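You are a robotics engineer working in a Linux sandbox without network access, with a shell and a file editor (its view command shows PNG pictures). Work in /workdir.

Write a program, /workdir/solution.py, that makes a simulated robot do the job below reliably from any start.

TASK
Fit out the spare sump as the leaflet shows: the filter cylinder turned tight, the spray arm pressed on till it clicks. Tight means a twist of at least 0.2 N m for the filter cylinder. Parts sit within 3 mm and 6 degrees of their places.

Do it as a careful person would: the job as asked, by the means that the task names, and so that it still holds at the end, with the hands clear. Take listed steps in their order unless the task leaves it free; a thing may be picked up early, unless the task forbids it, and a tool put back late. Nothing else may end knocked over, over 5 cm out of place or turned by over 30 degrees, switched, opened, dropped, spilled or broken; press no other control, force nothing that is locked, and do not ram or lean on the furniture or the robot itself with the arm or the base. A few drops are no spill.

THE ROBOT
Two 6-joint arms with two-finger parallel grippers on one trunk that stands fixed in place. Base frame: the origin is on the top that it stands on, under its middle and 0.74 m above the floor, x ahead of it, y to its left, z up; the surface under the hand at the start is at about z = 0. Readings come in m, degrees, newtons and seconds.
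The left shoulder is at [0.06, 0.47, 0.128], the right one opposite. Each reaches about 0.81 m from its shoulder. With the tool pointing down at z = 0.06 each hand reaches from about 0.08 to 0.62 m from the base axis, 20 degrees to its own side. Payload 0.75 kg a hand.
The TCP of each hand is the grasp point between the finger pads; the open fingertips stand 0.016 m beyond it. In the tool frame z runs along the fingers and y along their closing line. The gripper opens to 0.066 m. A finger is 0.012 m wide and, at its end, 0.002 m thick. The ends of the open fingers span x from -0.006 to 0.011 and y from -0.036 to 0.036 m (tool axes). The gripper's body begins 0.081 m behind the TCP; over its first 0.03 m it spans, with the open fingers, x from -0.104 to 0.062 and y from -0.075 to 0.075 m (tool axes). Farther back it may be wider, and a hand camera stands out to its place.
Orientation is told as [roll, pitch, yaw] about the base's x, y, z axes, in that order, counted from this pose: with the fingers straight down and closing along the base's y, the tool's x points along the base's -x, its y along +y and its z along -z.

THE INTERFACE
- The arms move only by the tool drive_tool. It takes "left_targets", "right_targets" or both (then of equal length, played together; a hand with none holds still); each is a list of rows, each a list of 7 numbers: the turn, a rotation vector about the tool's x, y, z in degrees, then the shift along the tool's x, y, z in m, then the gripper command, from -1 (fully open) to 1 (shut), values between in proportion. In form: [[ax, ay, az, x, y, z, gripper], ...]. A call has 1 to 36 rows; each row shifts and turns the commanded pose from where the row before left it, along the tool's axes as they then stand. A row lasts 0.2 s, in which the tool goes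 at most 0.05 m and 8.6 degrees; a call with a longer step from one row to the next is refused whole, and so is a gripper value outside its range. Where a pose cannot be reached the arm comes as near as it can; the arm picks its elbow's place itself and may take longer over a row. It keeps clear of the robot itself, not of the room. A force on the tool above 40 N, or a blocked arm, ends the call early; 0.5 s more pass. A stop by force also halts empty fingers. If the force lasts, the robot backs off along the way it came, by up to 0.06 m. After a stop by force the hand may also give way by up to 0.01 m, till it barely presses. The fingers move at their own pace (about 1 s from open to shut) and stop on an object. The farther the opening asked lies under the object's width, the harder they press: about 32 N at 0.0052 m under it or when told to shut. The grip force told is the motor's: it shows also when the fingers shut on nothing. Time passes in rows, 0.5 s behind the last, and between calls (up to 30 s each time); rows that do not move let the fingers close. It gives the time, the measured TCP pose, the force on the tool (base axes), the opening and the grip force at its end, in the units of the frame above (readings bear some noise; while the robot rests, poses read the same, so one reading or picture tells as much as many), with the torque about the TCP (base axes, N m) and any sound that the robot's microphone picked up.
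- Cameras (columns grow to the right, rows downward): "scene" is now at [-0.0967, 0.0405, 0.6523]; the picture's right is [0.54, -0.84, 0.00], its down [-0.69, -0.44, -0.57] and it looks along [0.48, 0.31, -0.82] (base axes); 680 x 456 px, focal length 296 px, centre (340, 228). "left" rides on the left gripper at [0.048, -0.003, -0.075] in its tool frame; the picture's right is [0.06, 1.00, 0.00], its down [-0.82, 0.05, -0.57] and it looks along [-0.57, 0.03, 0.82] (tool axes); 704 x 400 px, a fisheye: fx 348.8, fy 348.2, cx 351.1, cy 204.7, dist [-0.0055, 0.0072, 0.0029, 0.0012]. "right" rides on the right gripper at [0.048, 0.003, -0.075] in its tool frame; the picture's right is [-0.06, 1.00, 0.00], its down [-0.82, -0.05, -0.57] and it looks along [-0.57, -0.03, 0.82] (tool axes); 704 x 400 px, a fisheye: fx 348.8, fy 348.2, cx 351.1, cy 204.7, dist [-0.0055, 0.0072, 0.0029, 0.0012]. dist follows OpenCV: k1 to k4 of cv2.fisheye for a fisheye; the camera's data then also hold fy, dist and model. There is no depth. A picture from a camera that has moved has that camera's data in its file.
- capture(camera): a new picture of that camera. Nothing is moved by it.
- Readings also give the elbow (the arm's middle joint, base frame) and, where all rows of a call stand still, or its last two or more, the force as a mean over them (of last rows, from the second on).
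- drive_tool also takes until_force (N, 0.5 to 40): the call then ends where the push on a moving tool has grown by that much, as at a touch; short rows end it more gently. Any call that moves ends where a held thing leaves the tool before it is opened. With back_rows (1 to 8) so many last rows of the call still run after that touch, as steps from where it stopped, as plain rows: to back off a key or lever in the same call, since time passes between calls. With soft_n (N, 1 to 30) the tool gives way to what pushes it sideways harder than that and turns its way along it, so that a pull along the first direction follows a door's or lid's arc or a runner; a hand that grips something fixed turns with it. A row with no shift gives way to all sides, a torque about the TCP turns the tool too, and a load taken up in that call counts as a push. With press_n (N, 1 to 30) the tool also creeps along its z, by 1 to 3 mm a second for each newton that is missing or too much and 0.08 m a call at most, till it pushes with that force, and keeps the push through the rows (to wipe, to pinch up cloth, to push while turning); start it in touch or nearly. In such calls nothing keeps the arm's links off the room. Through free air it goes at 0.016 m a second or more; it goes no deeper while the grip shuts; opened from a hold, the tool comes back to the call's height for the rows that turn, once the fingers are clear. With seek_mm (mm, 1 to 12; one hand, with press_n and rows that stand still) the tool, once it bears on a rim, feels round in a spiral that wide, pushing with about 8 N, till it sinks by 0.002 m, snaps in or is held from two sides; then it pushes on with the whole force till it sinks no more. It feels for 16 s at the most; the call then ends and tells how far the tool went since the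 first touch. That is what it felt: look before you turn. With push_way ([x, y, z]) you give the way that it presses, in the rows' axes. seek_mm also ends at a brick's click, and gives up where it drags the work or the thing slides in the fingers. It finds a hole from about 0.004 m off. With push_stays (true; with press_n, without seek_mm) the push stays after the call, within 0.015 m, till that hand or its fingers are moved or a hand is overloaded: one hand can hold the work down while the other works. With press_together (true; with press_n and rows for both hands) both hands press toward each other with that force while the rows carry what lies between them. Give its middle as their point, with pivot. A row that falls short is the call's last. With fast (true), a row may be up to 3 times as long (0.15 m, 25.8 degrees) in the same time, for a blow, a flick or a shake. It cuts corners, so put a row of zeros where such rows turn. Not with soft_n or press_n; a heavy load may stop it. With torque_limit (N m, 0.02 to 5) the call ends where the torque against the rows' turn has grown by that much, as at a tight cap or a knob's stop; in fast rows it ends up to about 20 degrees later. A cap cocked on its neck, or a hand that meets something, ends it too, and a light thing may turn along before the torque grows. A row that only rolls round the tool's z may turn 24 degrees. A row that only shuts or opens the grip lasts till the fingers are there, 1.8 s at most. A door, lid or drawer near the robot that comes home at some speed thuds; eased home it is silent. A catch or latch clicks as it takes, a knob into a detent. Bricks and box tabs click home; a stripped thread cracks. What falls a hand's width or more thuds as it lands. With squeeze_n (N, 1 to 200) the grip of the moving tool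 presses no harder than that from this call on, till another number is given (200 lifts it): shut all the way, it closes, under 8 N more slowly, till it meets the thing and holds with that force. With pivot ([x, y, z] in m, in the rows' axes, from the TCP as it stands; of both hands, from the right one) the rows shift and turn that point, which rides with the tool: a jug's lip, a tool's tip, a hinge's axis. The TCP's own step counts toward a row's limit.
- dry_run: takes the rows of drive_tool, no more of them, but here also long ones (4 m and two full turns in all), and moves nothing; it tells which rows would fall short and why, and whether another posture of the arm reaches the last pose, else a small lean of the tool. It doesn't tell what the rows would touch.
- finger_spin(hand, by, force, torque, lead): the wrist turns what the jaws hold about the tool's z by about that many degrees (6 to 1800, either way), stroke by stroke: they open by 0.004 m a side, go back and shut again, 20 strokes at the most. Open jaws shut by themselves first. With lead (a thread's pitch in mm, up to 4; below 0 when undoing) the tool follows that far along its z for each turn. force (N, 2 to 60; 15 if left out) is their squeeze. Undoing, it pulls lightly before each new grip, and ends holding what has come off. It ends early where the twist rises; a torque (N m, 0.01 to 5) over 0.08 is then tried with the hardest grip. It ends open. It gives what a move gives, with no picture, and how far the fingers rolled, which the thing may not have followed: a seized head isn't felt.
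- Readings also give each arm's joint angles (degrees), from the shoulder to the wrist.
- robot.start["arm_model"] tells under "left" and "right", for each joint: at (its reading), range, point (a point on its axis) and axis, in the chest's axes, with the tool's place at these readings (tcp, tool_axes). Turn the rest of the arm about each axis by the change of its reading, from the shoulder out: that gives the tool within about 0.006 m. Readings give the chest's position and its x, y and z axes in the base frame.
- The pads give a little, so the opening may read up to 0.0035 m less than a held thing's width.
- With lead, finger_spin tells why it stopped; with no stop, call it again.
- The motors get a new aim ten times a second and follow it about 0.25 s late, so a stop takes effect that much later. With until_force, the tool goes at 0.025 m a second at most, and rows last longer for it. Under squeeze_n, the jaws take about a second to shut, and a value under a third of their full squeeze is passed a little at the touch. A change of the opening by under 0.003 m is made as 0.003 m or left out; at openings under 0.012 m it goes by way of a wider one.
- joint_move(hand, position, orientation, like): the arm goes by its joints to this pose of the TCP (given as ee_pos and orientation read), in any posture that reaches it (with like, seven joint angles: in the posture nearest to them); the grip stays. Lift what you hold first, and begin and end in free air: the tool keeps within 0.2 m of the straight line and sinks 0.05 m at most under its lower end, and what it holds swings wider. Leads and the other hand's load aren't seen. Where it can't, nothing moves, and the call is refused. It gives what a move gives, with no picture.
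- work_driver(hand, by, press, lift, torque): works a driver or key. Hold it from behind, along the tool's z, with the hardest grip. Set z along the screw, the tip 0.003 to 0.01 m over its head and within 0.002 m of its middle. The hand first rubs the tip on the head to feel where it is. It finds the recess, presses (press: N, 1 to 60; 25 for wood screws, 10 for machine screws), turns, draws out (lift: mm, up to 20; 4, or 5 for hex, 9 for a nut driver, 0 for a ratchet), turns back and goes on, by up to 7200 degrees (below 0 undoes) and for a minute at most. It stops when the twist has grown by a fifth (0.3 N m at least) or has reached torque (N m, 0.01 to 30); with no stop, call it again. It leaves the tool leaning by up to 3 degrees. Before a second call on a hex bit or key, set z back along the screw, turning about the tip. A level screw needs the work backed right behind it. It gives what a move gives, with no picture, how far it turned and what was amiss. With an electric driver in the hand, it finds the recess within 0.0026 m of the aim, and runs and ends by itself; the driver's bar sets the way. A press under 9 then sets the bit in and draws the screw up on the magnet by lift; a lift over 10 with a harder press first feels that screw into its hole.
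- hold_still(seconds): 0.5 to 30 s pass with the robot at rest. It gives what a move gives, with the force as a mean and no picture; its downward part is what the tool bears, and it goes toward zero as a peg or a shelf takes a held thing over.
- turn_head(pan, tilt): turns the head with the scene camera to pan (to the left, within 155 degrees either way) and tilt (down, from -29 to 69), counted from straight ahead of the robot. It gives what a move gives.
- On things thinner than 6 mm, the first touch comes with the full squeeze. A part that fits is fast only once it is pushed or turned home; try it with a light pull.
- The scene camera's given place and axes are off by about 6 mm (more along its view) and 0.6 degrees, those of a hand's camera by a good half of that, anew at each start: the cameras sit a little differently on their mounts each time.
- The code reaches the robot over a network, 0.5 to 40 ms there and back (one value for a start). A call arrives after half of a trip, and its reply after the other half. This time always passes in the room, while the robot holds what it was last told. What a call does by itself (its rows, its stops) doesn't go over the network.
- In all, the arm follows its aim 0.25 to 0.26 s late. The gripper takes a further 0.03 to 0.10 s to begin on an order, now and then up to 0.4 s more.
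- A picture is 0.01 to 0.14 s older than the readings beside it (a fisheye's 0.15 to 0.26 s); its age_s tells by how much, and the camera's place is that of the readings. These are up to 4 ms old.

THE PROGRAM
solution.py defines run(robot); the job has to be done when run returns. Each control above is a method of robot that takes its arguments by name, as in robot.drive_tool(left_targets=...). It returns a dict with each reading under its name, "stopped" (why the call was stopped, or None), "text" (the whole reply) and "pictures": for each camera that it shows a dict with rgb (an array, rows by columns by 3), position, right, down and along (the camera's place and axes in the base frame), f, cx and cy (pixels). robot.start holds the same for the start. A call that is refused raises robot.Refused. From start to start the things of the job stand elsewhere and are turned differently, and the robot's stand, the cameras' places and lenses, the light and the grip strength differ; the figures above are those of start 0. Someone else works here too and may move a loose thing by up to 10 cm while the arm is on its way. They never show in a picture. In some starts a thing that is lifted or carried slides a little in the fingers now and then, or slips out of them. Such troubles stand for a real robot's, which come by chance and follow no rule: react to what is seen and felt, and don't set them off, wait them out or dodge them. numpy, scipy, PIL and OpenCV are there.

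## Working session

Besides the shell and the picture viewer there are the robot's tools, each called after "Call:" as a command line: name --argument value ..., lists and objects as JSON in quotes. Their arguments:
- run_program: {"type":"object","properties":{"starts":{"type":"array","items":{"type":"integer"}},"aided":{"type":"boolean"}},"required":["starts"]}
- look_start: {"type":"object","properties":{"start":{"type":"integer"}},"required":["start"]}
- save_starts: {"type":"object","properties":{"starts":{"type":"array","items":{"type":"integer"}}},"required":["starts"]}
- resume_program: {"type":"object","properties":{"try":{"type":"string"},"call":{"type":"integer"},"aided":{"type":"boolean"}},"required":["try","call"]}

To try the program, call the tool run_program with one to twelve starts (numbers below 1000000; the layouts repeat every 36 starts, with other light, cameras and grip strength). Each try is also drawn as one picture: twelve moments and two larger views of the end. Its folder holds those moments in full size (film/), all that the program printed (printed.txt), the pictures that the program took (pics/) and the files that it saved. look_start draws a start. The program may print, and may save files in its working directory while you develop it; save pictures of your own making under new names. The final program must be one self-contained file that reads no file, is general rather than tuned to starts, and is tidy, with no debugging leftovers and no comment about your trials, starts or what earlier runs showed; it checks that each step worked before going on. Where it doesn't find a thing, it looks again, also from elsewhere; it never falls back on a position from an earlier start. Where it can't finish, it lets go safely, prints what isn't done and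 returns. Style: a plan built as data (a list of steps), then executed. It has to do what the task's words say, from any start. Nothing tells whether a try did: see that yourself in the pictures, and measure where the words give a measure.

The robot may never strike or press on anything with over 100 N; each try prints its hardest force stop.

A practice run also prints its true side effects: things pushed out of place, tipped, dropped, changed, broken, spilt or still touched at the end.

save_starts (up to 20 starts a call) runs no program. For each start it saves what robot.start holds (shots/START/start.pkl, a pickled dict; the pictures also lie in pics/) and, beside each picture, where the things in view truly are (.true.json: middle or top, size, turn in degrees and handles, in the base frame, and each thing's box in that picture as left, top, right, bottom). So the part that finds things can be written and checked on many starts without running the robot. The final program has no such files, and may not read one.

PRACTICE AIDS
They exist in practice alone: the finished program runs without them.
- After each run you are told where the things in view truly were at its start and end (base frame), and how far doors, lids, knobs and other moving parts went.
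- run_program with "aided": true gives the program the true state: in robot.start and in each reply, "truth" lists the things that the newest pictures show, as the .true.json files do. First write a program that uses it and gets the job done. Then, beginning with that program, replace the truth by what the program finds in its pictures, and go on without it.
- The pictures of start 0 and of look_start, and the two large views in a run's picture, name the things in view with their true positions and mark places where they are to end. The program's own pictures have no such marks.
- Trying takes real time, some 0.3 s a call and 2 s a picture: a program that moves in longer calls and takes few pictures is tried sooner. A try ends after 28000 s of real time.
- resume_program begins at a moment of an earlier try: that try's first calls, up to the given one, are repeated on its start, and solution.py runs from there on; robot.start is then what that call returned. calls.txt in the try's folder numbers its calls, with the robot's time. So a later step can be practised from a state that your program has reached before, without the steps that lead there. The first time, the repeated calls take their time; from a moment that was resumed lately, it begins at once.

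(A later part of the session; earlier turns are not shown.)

```bash
cd /workdir && cat src/h_job.py
```

```text
# ---------------------------------------------------------------- the job

PECKS = [radius * np.array([np.cos(angle), np.sin(angle), 0])
         for radius, count in ((0.0, 2), (0.001, 5), (0.002, 7))
         for angle in np.arange(count) * 4 * np.pi / count]
THREAD_PITCH = 0.006
NOTCH = 1.5 * DEG
TURNING_HEIGHT = 0.098    # of the TCP, so that the thread can't draw the fingertips onto the screen
TIGHT = 0.5               # N m as read, which includes the thread's and the wrist's friction
HARDEST_PRESS = 37        # N


class Job:
    """The robot's skills. The fitter is the arm nearer to the sump; the other only hands on."""

    def __init__(self, robot):
        self.robot = robot
        self.arms = [Arm(robot, side) for side in ("left", "right")]
        self.bench = Bench()
        self.planner = Planner(self.bench)
        self.fitter = None

    # ---- getting about and looking

    def travel(self, arm, goal):
        arm.follow(self.planner.route(arm, goal))
        if length(offset(arm.tool, goal)[:3]) > 0.025:
            raise Trouble(f"the {arm.side} hand doesn't get where it is sent")

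    def park(self, arm):
        """Take the hand up and aside, out of the head's view of the work."""
        outward = np.sign(arm.linkage.shoulder[1])
        goal = pose((0.26, outward * 0.54, 0.30), hand_axes(outward * 20 * DEG))
        if length(offset(arm.tool, goal)[:3]) < 0.04:
            return
        arm.opening = WIDEST
        if self.bench.clutter is None:
            arm.follow(arm.sweep([arm.linkage.posture(goal)]))
        else:
            self.travel(arm, goal)

    def look_round(self, shape):
        """Look at the bench from the head, from several sides if need be, till the shape shows."""
        self.clear_hands()
        self.planner.failed_holds.clear()
        for pan, tilt in ((0, 54), (25, 60), (-25, 60)):
            self.robot.turn_head(pan=pan, tilt=tilt)
            self.robot.hold_still(seconds=0.5)
            self.bench.update(Survey(self.robot.capture(camera="scene")["pictures"]["scene"]))
            if shape in self.bench.places:
                return
        if shape is SUMP or not self.look_behind_sump(shape):
            raise Trouble(f"the {shape.name} is nowhere to be seen")

    def look_behind_sump(self, shape):
        """Search the table that the sump hides from the head with the fitter's camera."""
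        arm = self.fitter
        for aside in (-0.06, 0.06):
            point = self.bench.places[SUMP][:3, 3] + (0.14, aside, 0)
            tools = [upright(*point, yaw) @ pose((-0.06, 0, 0.18), TOOL_DOWN) for yaw in ALL_ROUND]
            costs = [self.planner.cost(arm, [tool], WIDEST, None) for tool in tools]
            self.travel(arm, tools[np.argmin(costs)])
            tiles = point + DISH_TILES * (1, 1, 0)
            found = comb(arm.picture(), shape, tiles, shape.rests, self.bench.things())
            self.bench.choose(shape, found, 0.6)
            if shape in self.bench.places:
                return True
        return False

    def look_down(self, point, aside):
        """Bring the fitter's camera over the point, the hand turned this far from straight out."""
        arm = self.fitter
        yaw = bearing(arm.linkage.shoulder, point) + aside
        self.travel(arm, upright(*point, yaw) @ pose((-0.04, 0, 0), TOOL_DOWN))

    def in_the_way(self, arm, shape):
        """What may hide the shape from the hand's camera."""
        things = self.bench.things(arm.load and arm.load.shape)
        if arm.load is not None:
            things.append((arm.load.shape, arm.tool @ arm.load.place))
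        return [(other, place) for other, place in things if other is not shape]

    def see_sump(self, view, reach=0.004, turns=UNTURNED):
        arm = self.fitter
        self.bench.found_at(SUMP, arm.sump)
        seen = arm.locate(view, SUMP, arm.sump, reach, self.in_the_way(arm, SUMP), turns)
        self.bench.found_at(SUMP, arm.sump)
        return seen

    def get_bearings(self):
        """Find the sump, and calibrate the fitter's arm by looking at it from three sides."""
        self.bench.places.pop(SUMP, None)
        self.look_round(SUMP)
        sump = self.bench.places[SUMP]
        arm = min(self.arms, key=lambda arm: length(arm.linkage.shoulder - sump[:3, 3]))
        self.fitter, arm.sump = arm, sump
        turns = grid(span(3 * DEG, 3 * DEG), span(3 * DEG, 3 * DEG), span(8 * DEG, 4 * DEG))
        for aside, height, reach in ((0, 0.22, 0.04), (55, 0.2, 0.015), (-55, 0.19, 0.008)):
            self.look_down(arm.sump[:3, 3] + UP * height, aside * DEG)
            if self.see_sump(arm.picture(), reach, turns) is None:
                raise Trouble("the hand's camera doesn't show the sump")
            turns = turns / 2

    # ---- taking and putting down

    def sight(self, arm, shape, reach, turns=UNTURNED):
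        """Find a loose part with the hand's camera."""
        guess, view, others = self.bench.places[shape], arm.picture(), self.in_the_way(arm, shape)
        place = arm.locate(view, shape, guess, reach, others, turns)
        if place is not None:
            self.bench.found_at(shape, slid(guess, place))
            return place
        place = view.find_askew(shape, guess, reach, turns, others)
        if place is None:
            self.bench.missed_at(shape)
            raise Trouble(f"the {shape.name} isn't where it was")
        self.bench.found_at(shape, place)
        return place

    def approach(self, shape):
        """Bring a hand over the part; gives the hold and whether the part is set in with it."""
        for seen_before in range(4):
            expected = self.bench.places[shape]
            hold, direct = self.planner.choose_hold(shape, self.fitter, self.arms)
            for arm in self.arms:
                if arm is not hold.arm:
                    self.park(arm)
            hold.arm.opening = hold.grip.opening
            near = backed(expected @ hold.tool, STAND_OFFS[0])
            self.travel(hold.arm, self.planner.viewpoint(hold.arm, near))
            turns = shape.headings(expected, 4 * DEG if shape is SCREEN else 10 * DEG)
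            if seen_before or shape is SPRAY_ARM:
                turns = turns / 6
            surprise = offset(expected, self.sight(hold.arm, shape, 0.035, turns))
            if length(surprise[:2]) < 0.025 and length(surprise[3:]) < 10 * DEG:
                return hold, direct
        raise Trouble(f"the {shape.name} is never where it is expected")

    def take(self, shape, hold):
        """Close in on the part, looking as the hand comes nearer, then grip and lift it."""
        arm, place = hold.arm, self.bench.places[shape]
        near = backed(place @ hold.tool, STAND_OFFS[0])
        if length(offset(arm.tool, near)[:3]) > 0.028:
            self.travel(arm, near)
            place = self.sight(arm, shape, 0.015)
        for stand_off in STAND_OFFS[1:]:
            arm.move(backed(place @ hold.tool, stand_off))
            place = self.sight(arm, shape, 0.008)
        grasp = place @ hold.tool
        arm.settle(backed(grasp, STAND_OFFS[-1]))
        arm.move(backed(grasp, 0.01), 0.006)
        arm.move(grasp, 0.004)
        arm.settle(grasp, 0.0015)
        arm.set_opening(SHUT)
        if abs(arm.gap - hold.grip.width) > 0.004:
            arm.set_opening(hold.grip.opening)
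            arm.move(backed(arm.tool, 0.06))
            self.bench.places.pop(shape)
            raise Trouble(f"the fingers didn't close on the {shape.name}")
        place = arm.locate(arm.picture(), shape, place, 0.003, self.in_the_way(arm, shape))
        seen = hold.load(shape).place if place is None else inverse(arm.tool) @ place
        centred = pose(-np.eye(3)[1] * carry(seen, hold.grip.middle)[1]) @ seen
        arm.load = Load(shape, centred, arm.gap)
        self.bench.places.pop(shape)
        foot = shape.lowest(arm.tool @ centred)
        arm.lift(0.05 if foot < 0.015 else max(PARTS[shape].clear + 0.015 - foot, 0.03))

    def put_down(self, arm):
        """Stand the load on a free spot of the table and draw the hand back."""
        shape = arm.load.shape
        spot = self.planner.free_spot(arm, arm.load, self.fitter)
        self.travel(arm, raised(spot, 0.04) @ inverse(arm.load.place))
        self.watch_load(arm, arm.picture())
        tool = spot @ inverse(arm.load.place)
        arm.move(raised(tool, 0.014), 0.008)
        if not arm.lower(tool, tool[2, 3] - 0.015, 0.003, 0.002):
            raise Trouble(f"the {shape.name} doesn't come to stand")
        arm.move(raised(arm.tool, 0.002), 0.002)
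        self.bench.places[shape] = slid(spot if toppled(spot) else np.eye(4), arm.release())
        arm.move(backed(arm.tool, 0.07), 0.01)

    def fetch(self, shape):
        """Get the part into the fitter's hand, by way of a free spot if it lies awkwardly."""
        if shape not in self.bench.places:
            self.look_round(shape)
        for _ in range(5):
            hold, direct = self.approach(shape)
            self.planner.failed_holds.append(hold)
            self.take(shape, hold)
            self.planner.failed_holds.clear()
            if direct:
                return
            self.put_down(hold.arm)
        raise Trouble(f"the {shape.name} can't be taken as it must be held")

    # ---- fitting

    def watch_load(self, arm, view):
        """Take up a slide of the load in the fingers."""
        seen = arm.measure_load(view, self.in_the_way(arm, arm.load.shape))
        if seen is not None:
            slide = offset(arm.load.place, seen)
            share = 0.3 if length(slide[:3]) < 0.0015 else 1.0
            arm.load.place = nudged(arm.load.place, slide * share)

    def set_in(self):
        """Lower the held part into its seat, feeling round for the way in if it catches."""
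        arm, part = self.fitter, PARTS[self.fitter.load.shape]
        self.bench.found_at(SUMP, arm.sump)
        seat = part.seat @ upright(0, 0, 0, self.planner.seating(arm, arm.load)[0])
        sump = arm.sump

        def tool_at(height, aside=0.0):
            """The hand's pose that holds the part's foot this high over the sump's foot."""
            return pose(aside) @ raised(sump @ seat, height - seat[2, 3]) @ inverse(arm.load.place)

        def look():
            view = arm.picture()
            self.watch_load(arm, view)
            seen = self.see_sump(view)
            return arm.sump if seen is None else seen

        def passes(mouth, goal, aside):
            """One try to get the foot past this edge and down to the goal."""
            arm.settle(tool_at(mouth + 0.006, aside))
            above, line = arm.aim, tool_at(mouth, aside)
            if not arm.lower(line, tool_at(mouth - 0.004)[2, 3], 0.0025):
                arm.lower(line, tool_at(goal - 0.008)[2, 3], leeway=0.0015)
            if arm.tool[2, 3] < tool_at(goal + part.play)[2, 3]:
                return True
            arm.go_back(raised(above, 0.003))
            return False

        self.travel(arm, tool_at(part.clear + 0.025))
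        sump = look()
        arm.move(tool_at(part.clear + 0.01), 0.006)
        goals = [mouth + 0.018 for mouth in part.mouths[1:]] + [seat[2, 3]]
        for mouth, goal in zip(part.mouths, goals):
            for aside in PECKS:
                sump = look()
                if passes(mouth, goal, aside):
                    break
            else:
                raise Trouble(f"the {part.shape.name} doesn't go in")
        arm.move(raised(arm.tool, 0.0015), 0.002)

    def inspect(self, shape):
        """Where a part that was set in stands, in the sump's frame; None if it doesn't show."""
        arm = self.fitter
        view = arm.picture()
        sump = self.see_sump(view)
        sump = arm.sump if sump is None else sump
        expected = sump @ inverse(arm.sump) @ self.bench.places[shape]
        others = self.in_the_way(arm, shape)
        leans = grid(span(8 * DEG, 8 * DEG), span(8 * DEG, 8 * DEG), [0.0])
        rivals = view.search(shape, expected, 0.006, 0.018, leans, others)
        doubt = spread(0.002, 0.002, 0.005, 3 * DEG, 3 * DEG, 5 * DEG)
        seen = view.confirm(shape, expected, rivals, doubt, others)
        return None if seen is None else inverse(sump) @ seen

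    def sits(self, shape, highest):
        """Whether a part is seen in its seat, at most this much too high; and where it was seen."""
        arm, seat = self.fitter, PARTS[shape].seat
        seen = None
        for aside in (None, 50 * DEG, -50 * DEG):
            if aside is not None:
                self.look_down(carry(arm.sump @ seat, UP * (shape.height + 0.08)), aside)
            found = self.inspect(shape)
            if found is not None:
                seen, miss = arm.sump @ found, found[:3, 3] - seat[:3, 3]
                if length(miss[:2]) < 0.0025 and miss[2] < highest and lean_of(found) < 4 * DEG:
                    return True, seen
        return False, seen

    def fit(self, shape):
        """Fetch a part, set it in, let go and see that it sits."""
        arm, part = self.fitter, PARTS[shape]
        if shape not in self.bench.fitted:
            self.fetch(shape)
            arm.heard_click = False
            self.set_in()
            yaw = yaw_of(inverse(arm.sump) @ arm.release())
            self.bench.places[shape] = arm.sump @ part.seat @ upright(0, 0, 0, yaw)
            self.bench.fitted.append(shape)
            arm.move(backed(arm.tool, 0.065), 0.008)
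        arm.opening = WIDEST
        sits, seen = self.sits(shape, part.play)
        if not sits:
            self.bench.fitted.remove(shape)
            self.bench.places.pop(shape)
            if seen is not None:
                self.bench.places[shape] = seen
            raise Trouble(f"the {shape.name} doesn't sit in its place")

    def twist(self, most):
        """Grip the cylinder and turn it clockwise; gives the turn after which it stops, or None."""
        arm = self.fitter
        arm.set_opening(SHUT)
        if abs(arm.gap - PARTS[CYLINDER].grips[0].width) > 0.004:
            raise Trouble("the fingers didn't close on the filter cylinder")
        start = arm.tool
        notch = pose((0, 0, THREAD_PITCH * NOTCH / (2 * np.pi)), turn(UP * NOTCH))
        arm.drive([pose((0, 0, 0.002))] + [notch] * int(most / NOTCH), torque_limit=0.25)
        for _ in range(20 if arm.reply["stopped"] else 0):
            if arm.torque[2] < TIGHT:
                arm.drive([notch])
        turned = length(offset(start, arm.tool)[3:]) if arm.torque[2] >= TIGHT else None
        arm.drive([inverse(notch)] * (turned is not None))
        arm.set_opening(WIDEST)
        return turned

    def tighten(self):
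        """Turn the cylinder, stroke by stroke, until even a fresh grip can't turn it further."""
        arm = self.fitter
        above_bore = upright(BORE_X, 0, TURNING_HEIGHT)
        yaws = self.planner.stroke(arm, arm.sump @ above_bore)
        grip = above_bore @ pose(axes=hand_axes(yaws[0])) @ pose((-0.001, 0, 0))
        arm.opening = WIDEST
        self.travel(arm, raised(arm.sump @ grip, 0.04))
        seen = self.see_sump(arm.picture())
        tool = (arm.sump if seen is None else seen) @ grip
        arm.move(raised(tool, 0.015), 0.008)
        arm.settle(raised(tool, 0.015), 0.0012)
        for _ in range(8):
            arm.move(tool, 0.005 if arm.tool[2, 3] > tool[2, 3] + 0.01 else 0.02)
            arm.settle(tool, 0.0012)
            turned = self.twist((len(yaws) - 1) * 15 * DEG)
            if turned is not None and turned < 8 * DEG:
                arm.move(raised(arm.tool, 0.06), 0.008)
                if self.sits(CYLINDER, 0.001)[0]:
                    return
                raise Trouble("the filter cylinder stops before it is down")
        raise Trouble("the filter cylinder doesn't get tight")

    def press_home(self):
        """Press on the spray arm's hub with shut fingers until it clicks."""
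        arm = self.fitter
        top = self.bench.places[SPRAY_ARM] @ pose((0, 0, 0.026))
        tools = [top @ pose(axes=hand_axes(yaw)) @ pose((-0.0035, 0, -0.016)) for yaw in ALL_ROUND]
        tool = min(tools, key=lambda tool: self.planner.cost(arm, [tool], SHUT, SPRAY_ARM)
                   + 0.1 * length(offset(arm.tool, tool)[3:]))
        arm.opening = SHUT
        self.travel(arm, raised(tool, 0.03))
        arm.settle(raised(tool, 0.008))
        arm.lower(tool, tool[2, 3] - 0.015, 0.003)
        for _ in range(25):
            if not arm.heard_click and length(arm.force) < HARDEST_PRESS:
                arm.move(raised(arm.tool, -0.002), 0.001)
        arm.move(raised(arm.tool, 0.05), 0.008)
        arm.set_opening(WIDEST)
        if not arm.heard_click:
            raise Trouble("no click was heard")
        if not self.sits(SPRAY_ARM, 0.002)[0]:
            raise Trouble("the spray arm doesn't sit in its place")

    def clear_hands(self):
        for arm in self.arms:
            self.park(arm)

    def recover(self):
        """After a trouble: lift the hands off the work and put down what they hold."""
        for arm in self.arms:
            if arm.load is not None:
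                foot = arm.load.shape.lowest(arm.tool @ arm.load.place)
                arm.lift(max(0.0, SPINDLE_TOP + 0.015 - foot))
                self.put_down(arm)
            elif arm.tool[2, 3] < 0.2:
                arm.set_opening(min(WIDEST, arm.gap + 0.012))
                arm.lift(min(0.06, 0.21 - arm.tool[2, 3]))

    def give_up(self):
        """Let go of anything still held, as low as it goes, and take the hands clear."""
        for arm in self.arms:
            if arm.load is not None:
                with suppress(Trouble, self.robot.Refused):
                    arm.lower(arm.tool, 0.01)
                with suppress(Trouble, self.robot.Refused):
                    arm.release()
                    arm.lift(0.06)
            with suppress(Trouble, self.robot.Refused):
                self.park(arm)


@dataclass
class Step:
    what: str
    skill: Callable
    arguments: tuple = ()


PLAN = [
    Step("find the sump", Job.get_bearings),
    Step("lay the flat filter screen into the sump", Job.fit, (SCREEN,)),
    Step("set the filter cylinder into the bore", Job.fit, (CYLINDER,)),
    Step("turn the filter cylinder tight", Job.tighten),
    Step("set the strainer basket into the cylinder", Job.fit, (BASKET,)),
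    Step("put the bearing ring over the spindle", Job.fit, (RING,)),
    Step("put the spray arm on the spindle", Job.fit, (SPRAY_ARM,)),
    Step("press the spray arm on till it clicks", Job.press_home),
    Step("take the hands clear", Job.clear_hands),
]
ATTEMPTS = 7


def carry_out(job, step):
    """Try a step until it works; False if it never does."""
    for attempt in range(ATTEMPTS):
        try:
            if attempt:
                job.recover()
            step.skill(job, *step.arguments)
            return True
        except (Trouble, job.robot.Refused) as trouble:
            print(f"Trouble as I try to {step.what}: {trouble}.")
    return False


def run(robot):
    job = Job(robot)
    for number, step in enumerate(PLAN):
        if not carry_out(job, step):
            job.give_up()
            print("Not done: " + "; ".join(rest.what for rest in PLAN[number:]) + ".")
            return
    print("The sump is fitted out.")
```

```bash
cd /workdir && cat runs/031_start104/printed.txt | head -30; cat lg.sh; grep -n "" runs/031_start104/log.txt | grep -n -i -E "trouble|hold|travel|right" | head -80 | cut -c1-220
```

```text
Trouble as I try to lay the flat filter screen into the sump: the flat filter screen isn't where it was.
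Trouble as I try to set the strainer basket into the cylinder: the right hand doesn't get where it is sent.
Trouble as I try to set the strainer basket into the cylinder: the right hand doesn't get where it is sent.
The sump is fitted out.
#!/bin/bash
# lg.sh RUN START from_regex [n]
awk "/$3/{f=1} f" runs/$1_start$2/log.txt | grep -v "^      ->" | cut -c1-${5:-190} | head -${4:-40}
3:3:  #5 route right n21 to [307. -97. 220.] worst 0.0
7:7:  #8 route right n11 to [ 342. -103.  200.] worst 0.0
11:11:  #11 route right n22 to [287. -67. 190.] worst 0.0
16:16: #14 HOLD flat filter screen left direct=False w0.0456 z0.013 yaw-72 tilt-0 cost0.0 at [374.  138.3   0. ] z[0. 0.] yaw78.0
17:17:  #14 route right n23 to [ 260. -540.  300.] worst 0.0
25:25:!! Trouble as I try to lay the flat filter screen into the sump: the flat filter screen isn't where it was.
32:32: #27 HOLD flat filter screen left direct=False w0.0456 z0.013 yaw153 tilt-0 cost0.0 at [388. 192.   0.] z[0. 0.] yaw78.0
55:55: #61 HOLD flat filter screen right direct=True w0.0456 z0.013 yaw-74 tilt-0 cost0.0 at [141.9  99.    0. ] z[0. 0.] yaw75.6
58:58:  #63 route right n32 to [133.  57. 121.] worst 0.0
73:73:  #87 route right n54 to [325. -22. 191.] worst 0.0
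99:99: #130 HOLD filter cylinder right direct=True w0.056 z0.059 yaw75 tilt-0 cost0.0 at [ 346.9 -319.3    0. ] z[0. 0.] yaw0.0
100:100:  #130 route right n13 to [ 348. -316.  167.] worst 0.0
115:115:  #146 route right n41 to [ 327. -108.  170.] worst 0.1
135:135:  #175 route right n41 to [ 326. -105.  138.] worst 0.0
151:151:  #198 stopped in row 21 (right hand): the torque grew by the amount asked; the commanded pose is now the measured one []
162:162:  #206 stopped in row 4 (right hand): the torque grew by the amount asked; the commanded pose is now the measured one []
175:175: #213 HOLD strainer basket right direct=False w0.051 z0.0395 yaw21 tilt6 cost2.9 at [ 613.7 -333.9    0. ] z[0. 0.] yaw-24.0
176:176:  #213 route right n21 to [ 526. -325.  240.] worst 0.0
181:181:  #216 route right n5 to [ 605. -340.  147.] worst 5.9
182:182:!! Trouble as I try to set the strainer basket into the cylinder: the right hand doesn't get where it is sent.
186:186: #219 HOLD strainer basket right direct=True w0.0106 z0.051 yaw-30 tilt6 cost6.5 at [ 613.1 -338.1    0. ] z[0. 0.] yaw-29.5
187:187:  #219 route right n35 to [ 554. -305.  152.] worst 1.6
188:188:!! Trouble as I try to set the strainer basket into the cylinder: the right hand doesn't get where it is sent.
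192:192: #222 HOLD strainer basket right direct=True w0.0106 z0.051 yaw-30 tilt6 cost6.5 at [ 613.1 -338.1    0. ] z[0. 0.] yaw-29.5
193:193:  #222 route right n3 to [ 554. -305.  152.] worst 0.0
198:198:  #225 route right n22 to [ 606. -334.  159.] worst 1.2
212:212:  #248 route right n44 to [ 327. -103.  175.] worst 4.9
231:231: #276 HOLD bearing ring right direct=True w0.0365 z0.01 yaw-105 tilt6 cost0.1 at [ 454.9 -335.7    0. ] z[0. 0.] yaw0.0
232:232:  #276 route right n36 to [ 457. -328.  118.] worst 0.0
247:247:  #291 route right n37 to [328. -23. 188.] worst 0.1
266:266: #316 HOLD spray arm right direct=True w0.0483 z0.012 yaw1 tilt6 cost0.1 at [ 254.7 -232.3    0. ] z[0. 0.] yaw1.0
267:267:  #316 route right n13 to [ 246. -232.  120.] worst 0.0
282:282:  #334 route right n24 to [327. -22. 190.] worst 0.0
301:301:  #359 route right n3 to [326. -22. 200.] worst 0.0
340:340:  #390 route right n26 to [ 260. -540.  300.] worst 0.0
```

```bash
cd /workdir && cat exp/trace.py; ls runs/031_start104 | head -30; cat src/b_shapes.py
```

```text
import pickle, traceback, time, functools
np.set_printoptions(linewidth=200,suppress=True)
LOG=open('log.txt','w'); FITS=[]; NPIC=[0]; CALLS=[0]; TRUTH={}
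def say(*a): print(*a,file=LOG,flush=True)
U=np.array([1e3,1e3,1e3,57.3,57.3,57.3])
def fmt(t): return 'None' if t is None else f"{(t[:3,3]*1e3).round(1)} z{(np.degrees(t[:2,2])).round(1)} yaw{np.degrees(yaw_of(t)):.1f}"
class Rec:
    def __init__(s,robot): s.r=robot; s.start=robot.start; s.Refused=robot.Refused; s.k=0
    def __getattr__(s,name):
        def call(**k):
            r=getattr(s.r,name)(**k); CALLS[0]+=1
            for t in r.get('truth') or []:
                if isinstance(t,dict) and 'name' in t: TRUTH[t['name'].replace('short ','')]=(CALLS[0],t['centre'],t['yaw'],t['tilt'])
            extra=[l for l in r['text'].split('\n') if l and not l.startswith(('left_','right_','chest','head pan','t:','right joints','left joints','stops so far','stopped in'))]
            if name=='drive_tool' and (extra or r['stopped']): say(f'  #{CALLS[0]}',r['stopped'],extra)
            if name=='capture' and k['camera']=='scene': s.k+=1; pickle.dump(r['pictures']['scene'],open(f'scene{s.k}.pkl','wb'))
            return r
        return call
def draw(view,shape,place,others,tag):
    FITS.append((tag,view.rgb.astype(np.uint8),view.camera,view.focal,view.centre,view.fisheye,np.packbits(view.usable),[(shape.name,place,[(o.name,p) for o,p in others])]))
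    im=np.clip((view.rgb[:,:,::-1]/255.)**.75*255,0,255).astype(np.uint8).copy()
    im[~view.usable]=(im[~view.usable]*.7+(40,0,0)).astype(np.uint8)
    e,px,n=view.shown_edges(shape,place,others)
    for u,v in px[view.usable[view.index(px)]]: cv2.circle(im,(int(u*4),int(v*4)),4,(0,255,0),-1,cv2.LINE_AA,2)
    cv2.putText(im,f"{NPIC[0]} {tag}",(5,20),0,0.7,(0,255,255),2); cv2.imwrite(f'd{NPIC[0]:03d}.jpg',im); NPIC[0]+=1
def wrap(cls,name,after=None,before=None):
    f=getattr(cls,name)
    @functools.wraps(f)
    def g(*a,**k):
        c=before(*a,**k) if before else None
        r=f(*a,**k)
        if after: after(r,c,*a,**k)
        return r
    setattr(cls,name,g)
    for s in PLAN:
        if s.skill is f: s.skill=g
def tr(sh):
    t=TRUTH.get(sh.name); return '' if t is None or t[0]<CALLS[0]-1 else f' T{t[1:]}'
PEND=[]; CONF=[False]
wrap(View,'confirm',None,lambda *a: CONF.__setitem__(0,True))
def _refine(r,c,v,shape,place,doubt,others=(),expected=None,**k): PEND.append((r,v,shape,place,doubt,others,expected,v.camera.copy()))
def flush(*a,**k):
    if not PEND: return
    conf=CONF[0]; CONF[0]=False
    r,v,shape,place,doubt,others,expected,cam=max(PEND,key=lambda x:x[0].count*((1.15 if x is PEND[0] else x[0].support>.65) if conf else 1)); PEND.clear()
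    if shape.name!='fingers': draw(v,shape,r.pose,others,f'{shape.name} {r.support:.2f}'); FITS[-1]+=((expected,doubt),)
    if shape.name!='fingers' or r.support<.8: say(f'    d{NPIC[0]-1} #{CALLS[0]} {shape.name[-8:]} {r.support:.2f} n{r.count}',(offset(place if expected is None else expected,r.pose)*U).round(1),tr(shape))
wrap(View,'refine',_refine)
wrap(Arm,'learn',None,flush)
for n in ('locate','measure_load','find_mount'): wrap(Arm,n,flush)
wrap(Job,'inspect',flush)
wrap(Arm,'learn',lambda r,c,a,*x,**k: say('      ->',fmt(r),'slack',np.degrees(a.slack).round(1)))
wrap(Arm,'measure_load',lambda r,c,a,*x: say('    load slide',None if r is None else (offset(a.load.place,r)*U).round(1),'gap',a.gap))
ZS=[]
def _low0(a,*x,**k): ZS.clear(); return a.tool[2,3]
wrap(Arm,'move',lambda r,c,a,*x,**k: ZS.append(f'{a.tool[2,3]*1e3:.0f}:{a.force[2]:.0f}'))
wrap(Arm,'lower',lambda r,c,a,line,floor,*x,**k: say(f'   #{CALLS[0]} lower {c*1e3:.0f}>{floor*1e3:.0f}',r,' '.join(ZS[-5:]),'F',a.force,'off',(offset(line,a.tool)*U).round(1)[:2],'' if a.load is None else f'foot {(a.tool@a.load.place)[2,3]*1e3:.1f}',tr(a.load.shape) if a.load else ''),_low0)
wrap(Arm,'settle',lambda r,c,a,t,*x: say(f'   #{CALLS[0]} settle({CALLS[0]-c})',(offset(t,a.tool)*U).round(1)),lambda *a:CALLS[0])
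wrap(Arm,'set_opening',lambda r,c,a,o: say(f'   #{CALLS[0]} open',o,a.gap,'F',a.force,a.torque,fmt(a.tool)))
def _hold(r,c,p,sh,*a):
    h=r[0]; T=p.bench.places[sh]@h.tool; say(f' #{CALLS[0]} HOLD {sh.name} {h.arm.side} direct={r[1]} w{h.grip.width} z{h.grip.middle[2]} yaw{np.degrees(wrapped(np.arctan2(T[1,1],T[0,1])-np.pi/2)):.0f} tilt{-np.degrees(np.arcsin(T[2,0])):.0f} cost{h.cost:.1f} at',fmt(p.bench.places[sh]))
wrap(Planner,'choose_hold',_hold)
wrap(Planner,'free_spot',lambda r,*a: say(' SPOT',fmt(r)))
wrap(Planner,'stroke',lambda r,*a: say(' STROKE',np.degrees(r).round()))
wrap(Planner,'route',lambda r,c,p,a,g: say(f'  #{CALLS[0]} route {a.side} n{len(r)} to',(g[:3,3]*1e3).round(),'worst %.1f'%max(p.bench.crowding(a,j,max(a.gap,a.opening),a.load and a.load.shape,a.load) for j in r)))
wrap(Bench,'update',lambda r,c,b,s: say(f' #{CALLS[0]} SURVEY',[(sh.name.split()[-1][:4],*(p[:2,3]*1e3).round().astype(int).tolist(),int(np.degrees(yaw_of(p)))) for sh,p in b.things()]))
wrap(Job,'inspect',lambda r,c,j,sh: say('  INSPECT',sh.name,fmt(r)))
wrap(Job,'travel',lambda r,c,j,a,g: say('     arrived',(offset(g,a.tool)*U).round(1),'F',a.force))
def _drive(r,c,a,steps,**o):
    if VERBOSE[0] or o: say(f'    #{CALLS[0]} drive {len(steps)}',fmt(a.tool),'F',a.force,a.torque)
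VERBOSE=[False]; wrap(Arm,'drive',_drive)
wrap(Job,'twist',lambda r,c,j,m: say('  TWIST',None if r is None else round(r/DEG),'of',round(m/DEG),'z',round(j.fitter.tool[2,3]*1e3,1)))
for n in ('twist','press_home'): wrap(Job,n,lambda *a: VERBOSE.__setitem__(0,False),lambda *a: VERBOSE.__setitem__(0,True))
for n in ('get_bearings','fit','tighten','press_home','put_down','set_in','recover','take'):
    wrap(Job,n,None,lambda j,*a,n=n: say(f'== #{CALLS[0]} {time.process_time():.0f}s {n}',*[x.name for x in a if isinstance(x,Shape)]))
_print=print
def print(*a,**k):
    if 'file' not in k: _print('!!',*a,file=LOG,flush=True)
    _print(*a,**k)
_run=run
def run(robot):
    try: _run(Rec(robot))
    except Exception: say(traceback.format_exc()); raise
    finally: pickle.dump(FITS,open('fits.pkl','wb'))
calls.txt
d000.jpg
d001.jpg
d002.jpg
d003.jpg
d004.jpg
d005.jpg
d006.jpg
d007.jpg
d008.jpg
d009.jpg
d010.jpg
d011.jpg
d012.jpg
d013.jpg
d014.jpg
d015.jpg
d016.jpg
d017.jpg
d018.jpg
d019.jpg
d020.jpg
d021.jpg
d022.jpg
d023.jpg
d024.jpg
d025.jpg
d026.jpg
d027.jpg
d028.jpg
# ---------------------------------------------------------------- what the parts look like

CHANNELS = np.array([[1 / 3, 1 / 3, 1 / 3], [-1, 0, 1], [-0.6, 0, 1], [1, 0, 0], [0, 0, 1]])
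LIGHT, BLUENESS, PALLOR, RED, BLUE = range(5)
RISES, FALLS, EITHER = 1, -1, 0        # what the channel does outward across an edge
FAR, FLANK, NEAR, ALL = -1, 0, 1, 2    # on which side of the thing it shows, seen from above
EDGE = np.dtype([("at", float, 3), ("along", float, 3), ("out", float, 3),
                 ("channel", int), ("sign", int), ("side", int)])


def edge_points(at, along, out, channel, sign, side):
    points = np.zeros(len(at), EDGE)
    points["at"], points["along"], points["out"] = at, along, out
    points["channel"], points["sign"], points["side"] = channel, sign, side
    return points


def circle(radius, z, channel, sign, side=ALL, x=0.0, y=0.0, count=40, keep=None):
    angle = (np.arange(count) + 0.5) * 2 * np.pi / count
    out = np.c_[np.cos(angle), np.sin(angle), np.zeros(count)]
    if keep is not None:
        out = out[keep(out)]
    return edge_points(radius * out + (x, y, z), np.cross(UP, out), out, channel, sign, side)


def line(start, end, out, channel, sign, side=ALL, count=10):
    at = np.linspace(start, end, count + 2)[1:-1]
    return edge_points(at, unit(at[-1] - at[0]), unit(np.array(out, float)), channel, sign, side)


def flanks(radius, low, high, channel, sign, count):
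    """Points all over a cylinder's wall, of which those on its outline will show."""
    points = np.concatenate([circle(radius, z, channel, sign, FLANK, count=70)
                             for z in np.linspace(low, high, count + 2)[1:-1]])
    points["along"] = UP
    return points


def beyond_both(first, second):
    """The signed distance from a solid, given those from two of its faces that meet squarely."""
    outside = np.hypot(np.maximum(first, 0), np.maximum(second, 0))
    return outside + np.minimum(np.maximum(first, second), 0)


@dataclass
class Drum:
    """An upright solid cylinder with round holes (x, y, radius) through it."""
    radius: float
    low: float
    high: float
    x: float = 0.0
    y: float = 0.0
    holes: tuple = ()

    def hides(self, points, eye, grow):
        ray = eye - points
        rise = np.where(abs(ray[:, 2]) < 1e-9, 1e-9, ray[:, 2])
        ends = (np.array([[self.low - grow], [self.high + grow]]) - points[:, 2]) / rise
        first, last = np.clip(ends.min(0), 0, 1), np.clip(ends.max(0), 0, 1)
        start, ray = points[:, :2], ray[:, :2]
        closest = (((self.x, self.y) - start) * ray).sum(1) / ((ray ** 2).sum(1) + 1e-12)
        closest = start + np.clip(closest, first, last)[:, None] * ray
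        hit = (last > first) & (length(closest - (self.x, self.y)) < self.radius + grow)
        for x, y, radius in self.holes:
            widest = np.maximum(*(length(start + s[:, None] * ray - (x, y)) for s in (first, last)))
            hit &= widest > radius - grow
        return hit

    def distance(self, points):
        aside = length(points[..., :2] - (self.x, self.y)) - self.radius
        above = np.maximum(points[..., 2] - self.high, self.low - points[..., 2])
        return beyond_both(aside, above)

    def corners(self):
        rims = (circle(self.radius, z, 0, 0, x=self.x, y=self.y, count=8 + int(300 * self.radius))
                for z in (self.low, self.high))
        return np.concatenate([rim["at"] for rim in rims])


@dataclass
class Card:
    """A card that stands on the y axis and leans back, with the space beneath it."""
    half_width: float
    deep: float
    high: float
    foot: float

    def before(self, points):
        return points @ unit(np.array([-self.high, 0, self.deep]))

    def hides(self, points, eye, grow):
        behind, ahead = -self.before(points), self.before(eye)
        crossing = points + (eye - points) * (behind / (behind + ahead + 1e-12))[:, None]
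        return ((behind > 0.001) & (abs(crossing[:, 1]) < self.half_width + grow)
                & (crossing[:, 2] < self.high + grow))

    def distance(self, points):
        x, y, z = np.moveaxis(points, -1, 0)
        outside = np.max([self.before(points), x - self.deep, z - self.high], 0)
        return beyond_both(outside, abs(y) - self.half_width)

    def corners(self):
        side = (0, 0), (self.deep, self.high), (self.foot, 0)
        return np.array([(x, way * self.half_width, z) for x, z in side for way in (1, -1)])


@dataclass(eq=False)
class Shape:
    """A thing in its own frame: the origin under its middle, z up."""
    name: str
    edges: np.ndarray
    solids: list
    period: float = 0.0    # the turn after which it looks the same; 0 if it is round
    leans: tuple = ()      # at which it comes to rest when it topples over
    safe_lean: float = 0.0    # from which it drops back onto its foot
    toppled_edges: np.ndarray = None

    def __post_init__(self):
        self.edges = np.concatenate(self.edges)
        self.toppled_edges = np.concatenate(self.toppled_edges or [self.edges])
        self.height = max(solid.high for solid in self.solids)
        self.corners = np.concatenate([solid.corners() for solid in self.solids])
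        self.radius = length(self.corners[:, :2]).max()
        self.rests = [np.eye(4), *map(self.leaning, self.leans)]

    def leaning(self, lean):
        """The pose in which it touches the table at this lean, its middle over the origin."""
        axes = turn((0, lean, 0)) @ turn(UP * 90 * DEG)
        return pose((-np.sin(lean) * self.height / 2, 0, -(self.corners @ axes[2]).min()), axes)

    def headings(self, place, step):
        """Turns about the vertical that cover all the ways in which it can look as it rests."""
        lying = abs(place[2, 2]) < 0.9
        return yawings(np.pi if lying else self.period / 2, step)

    def lowest(self, place):
        return carry(place, self.corners)[:, 2].min()

    def distance(self, place, points):
        local = carry(inverse(place), points)
        return np.min([solid.distance(local) for solid in self.solids], 0)


# The sump's and the screen's x axis runs from the spindle to the bore.
BORE_X, SPINDLE_X = 0.04, -0.04
BORE_FLOOR, DISH_FLOOR, RIM_TOP, SHOULDER, SPINDLE_TOP = 0.022, 0.072, 0.0785, 0.116, 0.145
NOZZLES = [(way * x, way * y) for way in (1, -1)
           for x, y in ((0.045, 0.004), (0.072, -0.004), (0.098, 0.003), (0.124, -0.002))]

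SUMP = Shape("sump", [
    circle(0.096, RIM_TOP, BLUENESS, FALLS, FAR, count=120),
    circle(0.0266, DISH_FLOOR, LIGHT, RISES, x=BORE_X, count=60),
    circle(0.0266, BORE_FLOOR + 0.0004, LIGHT, RISES, x=BORE_X),
    circle(0.0074, SPINDLE_TOP, LIGHT, RISES, x=SPINDLE_X, count=30),
    circle(0.0154, SHOULDER, LIGHT, EITHER, x=SPINDLE_X, count=24),
], [
    Drum(0.096, 0.0, DISH_FLOOR, holes=((BORE_X, 0, 0.0266),)),
    Drum(0.096, DISH_FLOOR, RIM_TOP, holes=((0, 0, 0.090),)),
    Drum(0.0154, DISH_FLOOR, SHOULDER, x=SPINDLE_X),
    Drum(0.011, SHOULDER, SPINDLE_TOP, x=SPINDLE_X),
    *(Drum(0.026, 0.0, 0.012, x, y) for x, y in grid((-0.078, 0.078), (-0.063, 0.063))),
], 2 * np.pi)

SCREEN = Shape("flat filter screen", [
    circle(0.0885, 0.002, RED, RISES, count=90),
    circle(0.083, 0.002, BLUE, FALLS, count=90),
    circle(0.0267, 0.002, BLUENESS, RISES, x=BORE_X),
    circle(0.0234, 0.0202, LIGHT, RISES, FAR, x=SPINDLE_X, count=60),
    circle(0.0182, 0.0202, BLUE, RISES, FAR, x=SPINDLE_X, count=60),
    circle(0.0182, 0.0202, BLUE, EITHER, NEAR, x=SPINDLE_X),
], [
    Drum(0.0885, 0.0, 0.002, holes=((BORE_X, 0, 0.0267), (SPINDLE_X, 0, 0.0182))),
    Drum(0.0234, 0.002, 0.0202, x=SPINDLE_X, holes=((SPINDLE_X, 0, 0.0182),)),
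], 2 * np.pi)

CYLINDER = Shape("filter cylinder", [
    circle(0.0292, 0.067, BLUENESS, FALLS, FAR, count=60),
    circle(0.0292, 0.0512, BLUENESS, FALLS, NEAR, count=60),
    circle(0.0223, 0.067, BLUE, RISES, count=60),
    circle(0.0226, 0.0518, RED, FALLS, FAR),
    circle(0.0225, 0.0067, RED, RISES, FAR, count=60),
], [
    Drum(0.0257, 0.0, 0.0512, holes=((0, 0, 0.0224),)),
    Drum(0.0292, 0.0512, 0.067, holes=((0, 0, 0.0224),)),
], leans=(86 * DEG, 180 * DEG), toppled_edges=[
    circle(0.0292, 0.067, BLUENESS, FALLS, FAR, count=60),
    circle(0.0292, 0.0512, BLUENESS, FALLS, NEAR, count=60),
    circle(0.0255, 0.0512, BLUENESS, RISES, FAR),
    flanks(0.0292, 0.0512, 0.067, BLUENESS, FALLS, count=6),
    circle(0.0257, 0.0, RED, RISES, NEAR, count=60),
    flanks(0.0257, 0.0, 0.0067, RED, RISES, count=2),
])

BASKET = Shape("strainer basket", [
    circle(0.026, 0.0405, BLUE, FALLS, FAR, count=60),
    circle(0.026, 0.0385, BLUE, FALLS, NEAR, count=60),
    circle(0.0176, 0.0405, BLUE, RISES),
    circle(0.0191, 0.0, BLUE, FALLS, NEAR, count=60),
    *(line((-0.02, y, 0.055), (0.02, y, 0.055), (0, y, 0), BLUE, FALLS, count=14)
      for y in (0.0058, -0.0058)),
    *(line((x, -0.005, 0.055), (x, 0.005, 0.055), (x, 0, 0), BLUE, FALLS, FAR, count=6)
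      for x in (0.0198, -0.0198)),
], [
    Drum(0.0191, 0.0, 0.0385),
    Drum(0.026, 0.0385, 0.0405),
    *(Drum(0.0056, 0.0405, 0.055, x=x) for x in np.linspace(-0.016, 0.016, 7)),
], np.pi, leans=(81 * DEG,), toppled_edges=[
    circle(0.026, 0.0405, PALLOR, FALLS, FAR, count=60),
    circle(0.026, 0.0385, PALLOR, FALLS, NEAR, count=60),
    circle(0.0191, 0.0, PALLOR, FALLS, NEAR, count=60),
    flanks(0.0191, 0.0, 0.0385, PALLOR, FALLS, count=12),
])

RING = Shape("bearing ring", [
    circle(0.0187, 0.012, RED, RISES, FAR, count=50),
    circle(0.0187, 0.0, RED, RISES, NEAR, count=50),
    circle(0.0116, 0.012, RED, FALLS, NEAR, count=24),
    circle(0.0118, 0.0, RED, FALLS, FAR, count=24),
], [
    Drum(0.0187, 0.0, 0.012, holes=((0, 0, 0.0116),)),
], leans=(90 * DEG,), safe_lean=40 * DEG, toppled_edges=[
    circle(0.0187, 0.012, RED, RISES, FAR, count=50),
    circle(0.0187, 0.0, RED, RISES, NEAR, count=50),
    flanks(0.0187, 0.0, 0.012, RED, RISES, count=5),
])

SPRAY_ARM = Shape("spray arm", [
    circle(0.024, 0.0227, BLUENESS, FALLS, FAR, keep=lambda out: abs(out[:, 1]) > 0.75),
    circle(0.024, 0.0, BLUENESS, FALLS, NEAR, keep=lambda out: abs(out[:, 1]) > 0.75),
    circle(0.024, 0.0227, LIGHT, EITHER),
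    *(circle(0.0044, 0.017, BLUENESS, FALLS, x=x, y=y, count=10) for x, y in NOZZLES),
    *(line((0.03 * a, 0.018 * b, 0.0148), (0.12 * a, 0.0123 * b, 0.0148), (0, b, 0),
           BLUENESS, FALLS, FAR, count=12) for a in (1, -1) for b in (1, -1)),
], [
    Drum(0.024, 0.0, 0.0227),
    *(Drum(0.0195 - 0.06 * abs(x), 0.003, 0.015, x=x) for x in np.linspace(-0.124, 0.124, 18)),
], np.pi)

LEAFLET = Shape("leaflet", [
    line((0, -0.21, 0), (0, 0.21, 0), (-1, 0, 0), BLUENESS, FALLS, count=24),
    line((0.151, -0.21, 0.265), (0.151, 0.21, 0.265), (0.5, 0, 0.87), LIGHT, FALLS, count=14),
    *(line((0, y, 0), (0.151, y, 0.265), (0, y, 0), BLUE, FALLS, count=16) for y in (0.21, -0.21)),
], [Card(0.21, 0.151, 0.265, 0.193)], 2 * np.pi)


def finger_shape(gap):
    """The outline of both fingertips in the tool frame, as the hand's own camera sees it."""
    edges = []
    for way in (1, -1):
        outer, corner, inner, outer_root, inner_root = (
            (x, way * (gap / 2 + y), z) for x, y, z in (
                (0.0085, 0.0017, 0.016), (0.0084, 0.0001, 0.016), (-0.0015, 0.0001, 0.016),
                (0.0157, 0.0172, -0.02), (-0.0179, 0.0046, -0.03)))
        edges += [line(outer, outer_root, (1, 0.3 * way, 0.3), LIGHT, RISES, count=16),
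                  line(corner, inner, (0, -way, 0.3), LIGHT, RISES, count=8),
                  line(inner, inner_root, (-0.3, -way, 0), LIGHT, RISES, count=16)]
    return Shape("fingers", edges, [Drum(0.0, 0.0, 0.0)])


# One finger as two convex pieces (blade and knuckle); y counts outward from its pad.
FINGER_PIECES = [
    np.array([(0.0085, 0, 0.016), (0.0085, 0.0017, 0.016), (-0.0015, 0, 0.016),
              (0.0187, 0.024, -0.035), (-0.030, 0.008, -0.064), (0.0, 0.04, -0.06)]),
    np.array([(x, y, z) for x, z in ((0.02, -0.03), (0.027, -0.036), (0.031, -0.045), (0.03, -0.07),
                                     (0.0, -0.07)) for y in (0.004, 0.033)]),
]

# The room that the hand takes up, in the tool frame.
FINGER_POINTS = np.concatenate([
    np.linspace((0.0085, 0.002, 0.016), (0.0187, 0.024, -0.035), 5),
    np.linspace((-0.0015, 0.002, 0.016), (-0.030, 0.01, -0.064), 6),
    np.linspace((0.02, 0.006, -0.03), (0.02, 0.033, -0.03), 3),
    block((0.0, 0.03), (0.004, 0.033), (-0.075, -0.042)),
])
HAND_POINTS = np.concatenate([
    block((-0.022, 0.022), (-0.075, 0.075), (-0.1, -0.081), step=0.022),     # rail
    block((0.038, 0.062), (-0.011, 0.011), (-0.088, -0.064), step=0.024),    # camera
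    block((-0.106, -0.04), (-0.023, 0.023), (-0.15, -0.09), step=0.03),      # housing opposite it
    block((-0.03, 0.03), (-0.03, 0.03), (-0.22, -0.085), step=0.03),         # motor and wrist
])
FOREARM_RADIUS = 0.035


def finger_points(gap):
    finger = FINGER_POINTS + (0, gap / 2, 0)
    return np.r_[finger, finger * (1, -1, 1)]


def headroom(tool, gap):
    """How far the hand could still go down before it comes too near the table."""
    return min(carry(tool, HAND_POINTS)[:, 2].min() - 0.01,
               carry(tool, finger_points(gap))[:, 2].min() + 0.001)
```

```bash
cd /workdir && sed -n '165,232p' runs/031_start104/log.txt | cut -c1-230; sed -n 1,2p runs/031_start104/log.txt | cut -c1-300; grep SURVEY runs/031_start104/log.txt; ls runs/031_start104/film runs/031_start104/*.png
```

```text
    #208 drive 1 [ 326.4 -105.2   98.3] z[0.2 0. ] yaw-44.8 F [-0.3 -2.5  0.5] [0.11 0.07 1.11]
    #209 drive 1 [ 326.4 -105.2   98.3] z[0.2 0. ] yaw-44.8 F [-0.9 -3.1  0.1] [ 0.16 -0.06  0.68]
    #210 drive 3 [ 326.6 -104.6   98.2] z[0.4 0.2] yaw-45.4 F [1.9 2.6 0.3] [-0.03  0.02  0.05]
   #210 open 0.066 0.0661 F [1.9 2.6 0.3] [-0.03  0.02  0.05] [ 326.6 -104.6   98.2] z[0.4 0.2] yaw-45.4
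  TWIST 0 of 105 z 98.2
    d33 #213 sump 0.99 n91 [ 0.4 -0.1  0.1  0.1  0.  -0.1] 
      -> [327.3 -65.6   0.1] z[ 0.  -0.1] yaw-89.9 slack [-0.   0.1 -0.1 -0.1 -1.8 -0. ]
    d34 #213 cylinder 0.94 n168 [ 0.   0.2 -0.5  0.2  0.2  0. ] 
  INSPECT filter cylinder [39.8  0.  23.5] z[0.2 0.2] yaw-75.0
== #213 88s fit strainer basket
 #213 HOLD strainer basket right direct=False w0.051 z0.0395 yaw21 tilt6 cost2.9 at [ 613.7 -333.9    0. ] z[0. 0.] yaw-24.0
  #213 route right n21 to [ 526. -325.  240.] worst 0.0
     arrived [-1.5 -2.8 -3.2  1.   0.6 -0.3] F [-6.7 -2.3 -3.3]
    d35 #216 r basket 0.92 n135 [-0.6 -0.6  0.8 -0.  -0.   4.5] 
      -> [ 613.1 -338.1    0.8] z[-0.  0.] yaw-29.5 slack [-0.   0.1 -0.1 -0.1 -1.8 -0. ]
== #216 90s take strainer basket
  #216 route right n5 to [ 605. -340.  147.] worst 5.9
!! Trouble as I try to set the strainer basket into the cylinder: the right hand doesn't get where it is sent.
== #217 90s recover
   #218 open 0.066 0.0654 F [-10.9   1.6  24.3] [-1.95 -0.01 -0.23] [ 605.8 -330.3  196. ] z[11.3  2.3] yaw-163.0
== #219 90s fit strainer basket
 #219 HOLD strainer basket right direct=True w0.0106 z0.051 yaw-30 tilt6 cost6.5 at [ 613.1 -338.1    0. ] z[0. 0.] yaw-29.5
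  #219 route right n35 to [ 554. -305.  152.] worst 1.6
!! Trouble as I try to set the strainer basket into the cylinder: the right hand doesn't get where it is sent.
== #220 92s recover
   #221 open 0.041999999999999996 0.0422 F [ 0.8 -0.4  1.1] [-0.05  0.02  0.05] [ 553.3 -313.7  126.3] z[ 1.5 -3.1] yaw149.3
== #222 92s fit strainer basket
 #222 HOLD strainer basket right direct=True w0.0106 z0.051 yaw-30 tilt6 cost6.5 at [ 613.1 -338.1    0. ] z[0. 0.] yaw-29.5
  #222 route right n3 to [ 554. -305.  152.] worst 0.0
     arrived [-0.3  2.6  0.3  0.1 -0.1  0.5] F [8.  3.  1.1]
    d36 #225 r basket 0.93 n136 [ 0.   0.6 -0.1 -0.2 -0.2 -8.9] 
      -> [ 613.  -337.5   -0.1] z[-0.2  0.2] yaw-28.4 slack [-0.   0.1 -0.  -0.1 -1.8 -0. ]
== #225 93s take strainer basket
  #225 route right n22 to [ 606. -334.  159.] worst 1.2
     arrived [-2.   3.2  2.7 -0.   0.5  0.4] F [-10.   -1.1   0.8]
    d37 #228 r basket 0.90 n122 [ 1.1 -0.   1.1 -0.1  0.1 -0.4] 
      -> [ 614.2 -337.5    1. ] z[0.1 0. ] yaw-28.9 slack [-0.   0.1 -0.1 -0.1 -1.8 -0. ]
    d38 #231 r basket 0.90 n122 [ 1.2 -0.4  0.2  0.   0.2  0.3] 
      -> [ 613.6 -337.8    0.2] z[ 0.1 -0. ] yaw-28.6 slack [-0.   0.1 -0.1 -0.1 -1.8 -0. ]
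    d39 #234 r basket 0.92 n119 [ 1.6 -0.3  0.1 -0.   0.2 -0.5] 
      -> [ 613.7 -338.     0.1] z[0.2 0. ] yaw-29.0 slack [-0.   0.1 -0.1 -0.1 -1.8 -0. ]
   #242 settle(8) [ 1.2  0.4  0.5  0.3 -0.3  0.1]
   #244 settle(0) [-0.3 -1.  -1.7  0.2  0.  -0.3]
   #245 open 0.0 0.0106 F [-1.4 -0.6  4.7] [ 0.14 -0.05 -0.01] [ 615.4 -340.2   57.4] z[ 5.  -2.8] yaw150.6
    d40 #247 r basket 0.89 n74 [ 0.8  0.2 -0.4 -0.1 -0.2 -1.2] 
      -> [ 613.2 -339.1   -0.3] z[0.  0.1] yaw-30.2 slack [-0.   0.1 -0.1 -0.1 -1.8 -0. ]
== #248 94s set_in
  #248 route right n44 to [ 327. -103.  175.] worst 4.9
     arrived [-7.2 -2.5 -1.5 -1.2 -1.2  1.3] F [-3.6 -3.4 -2.5]
    d41 #252 r basket 0.83 n69 [ 0.  -0.   0.1  0.  -0.   0.2] 
    load slide [ 0.  -0.  -0.1  0.  -0.  -0.2] gap 0.0106
    d42 #252 sump 1.00 n79 [ 0.1 -0.8 -0.1 -0.1 -0.  -0.1] 
      -> [327.1 -66.1  -0.1] z[-0.   0.1] yaw-89.8 slack [-0.   0.1 -0.1 -0.1 -1.8 -0. ]
    d43 #255 r basket 0.88 n72 [-0.1 -0.   0.1 -0.   0.1  0.6] 
    load slide [ 0.   0.1 -0.1 -0.2  0.  -0.6] gap 0.0106
    d44 #255 sump 1.00 n79 [ 0.2 -0.4 -0.  -0.  -0.  -0.1] 
      -> [327.2 -65.8  -0. ] z[-0.  0.] yaw-89.8 slack [-0.   0.1 -0.1 -0.1 -1.8 -0. ]
   #257 settle(2) [ 0.  -0.5 -0.5  0.1  0.3 -0. ]
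   #261 lower 155>145 False 154:1 152:0 149:2 144:-1 F [-0.9 -2.2 -0.8] off [-0.7 -1. ] foot 86.4 
   #271 lower 144>104 True 123:2 117:0 115:1 112:4 112:10 F [0.9 0.  9.8] off [ 0.9 -0.8] foot 54.9 
   #273 open 0.022600000000000002 0.0228 F [ 1.6  1.4 -0.6] [-0.04 -0.01  0.01] [ 328.1 -104.   112.5] z[0.  6.1] yaw-89.1
    d45 #276 sump 1.00 n96 [ 0.1 -0.6 -0.1 -0.  -0.  -0. ] 
      -> [327.1 -65.9  -0. ] z[-0.  0.] yaw-89.8 slack [-0.   0.1 -0.1 -0.1 -1.8 -0. ]
    d46 #276 r basket 0.97 n113 [ 0.8 -0.7  0.2 -0.4 -0.1  0.5] 
  INSPECT strainer basket [40.7  0.8 55.2] z[-0.4 -0.1] yaw-179.4
== #276 97s fit bearing ring
 #276 HOLD bearing ring right direct=True w0.0365 z0.01 yaw-105 tilt6 cost0.1 at [ 454.9 -335.7    0. ] z[0. 0.] yaw0.0
  #276 route right n36 to [ 457. -328.  118.] worst 0.0
== #0 1s get_bearings
 #5 SURVEY [('leaf', 529, -52, -1), ('leaf', 522, 636, 0), ('leaf', 434, -606, 0), ('sump', 329, -64, -90), ('scre', 376, 140, 78), ('arm', 256, -232, 1), ('cyli', 347, -320, 0), ('bask', 616, -333, -26), ('ring', 460, -336, 0)]
 #5 SURVEY [('leaf', 529, -52, -1), ('leaf', 522, 636, 0), ('leaf', 434, -606, 0), ('sump', 329, -64, -90), ('scre', 376, 140, 78), ('arm', 256, -232, 1), ('cyli', 347, -320, 0), ('bask', 616, -333, -26), ('ring', 460, -336, 0)]
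 #27 SURVEY [('leaf', 522, -62, 0), ('leaf', 513, 626, 0), ('leaf', 430, -619, 2), ('sump', 320, -73, -89), ('scre', 388, 192, 78), ('arm', 248, -240, 1), ('cyli', 340, -327, 0), ('bask', 607, -342, -24), ('ring', 448, -343, 0)]
runs/031_start104/film.png

runs/031_start104/film:
00_0s.png
01_40s.png
02_62s.png
03_112s.png
04_139s.png
05_168s.png
06_208s.png
07_257s.png
08_337s.png
09_433s.png
10_519s.png
11_630s.png
```

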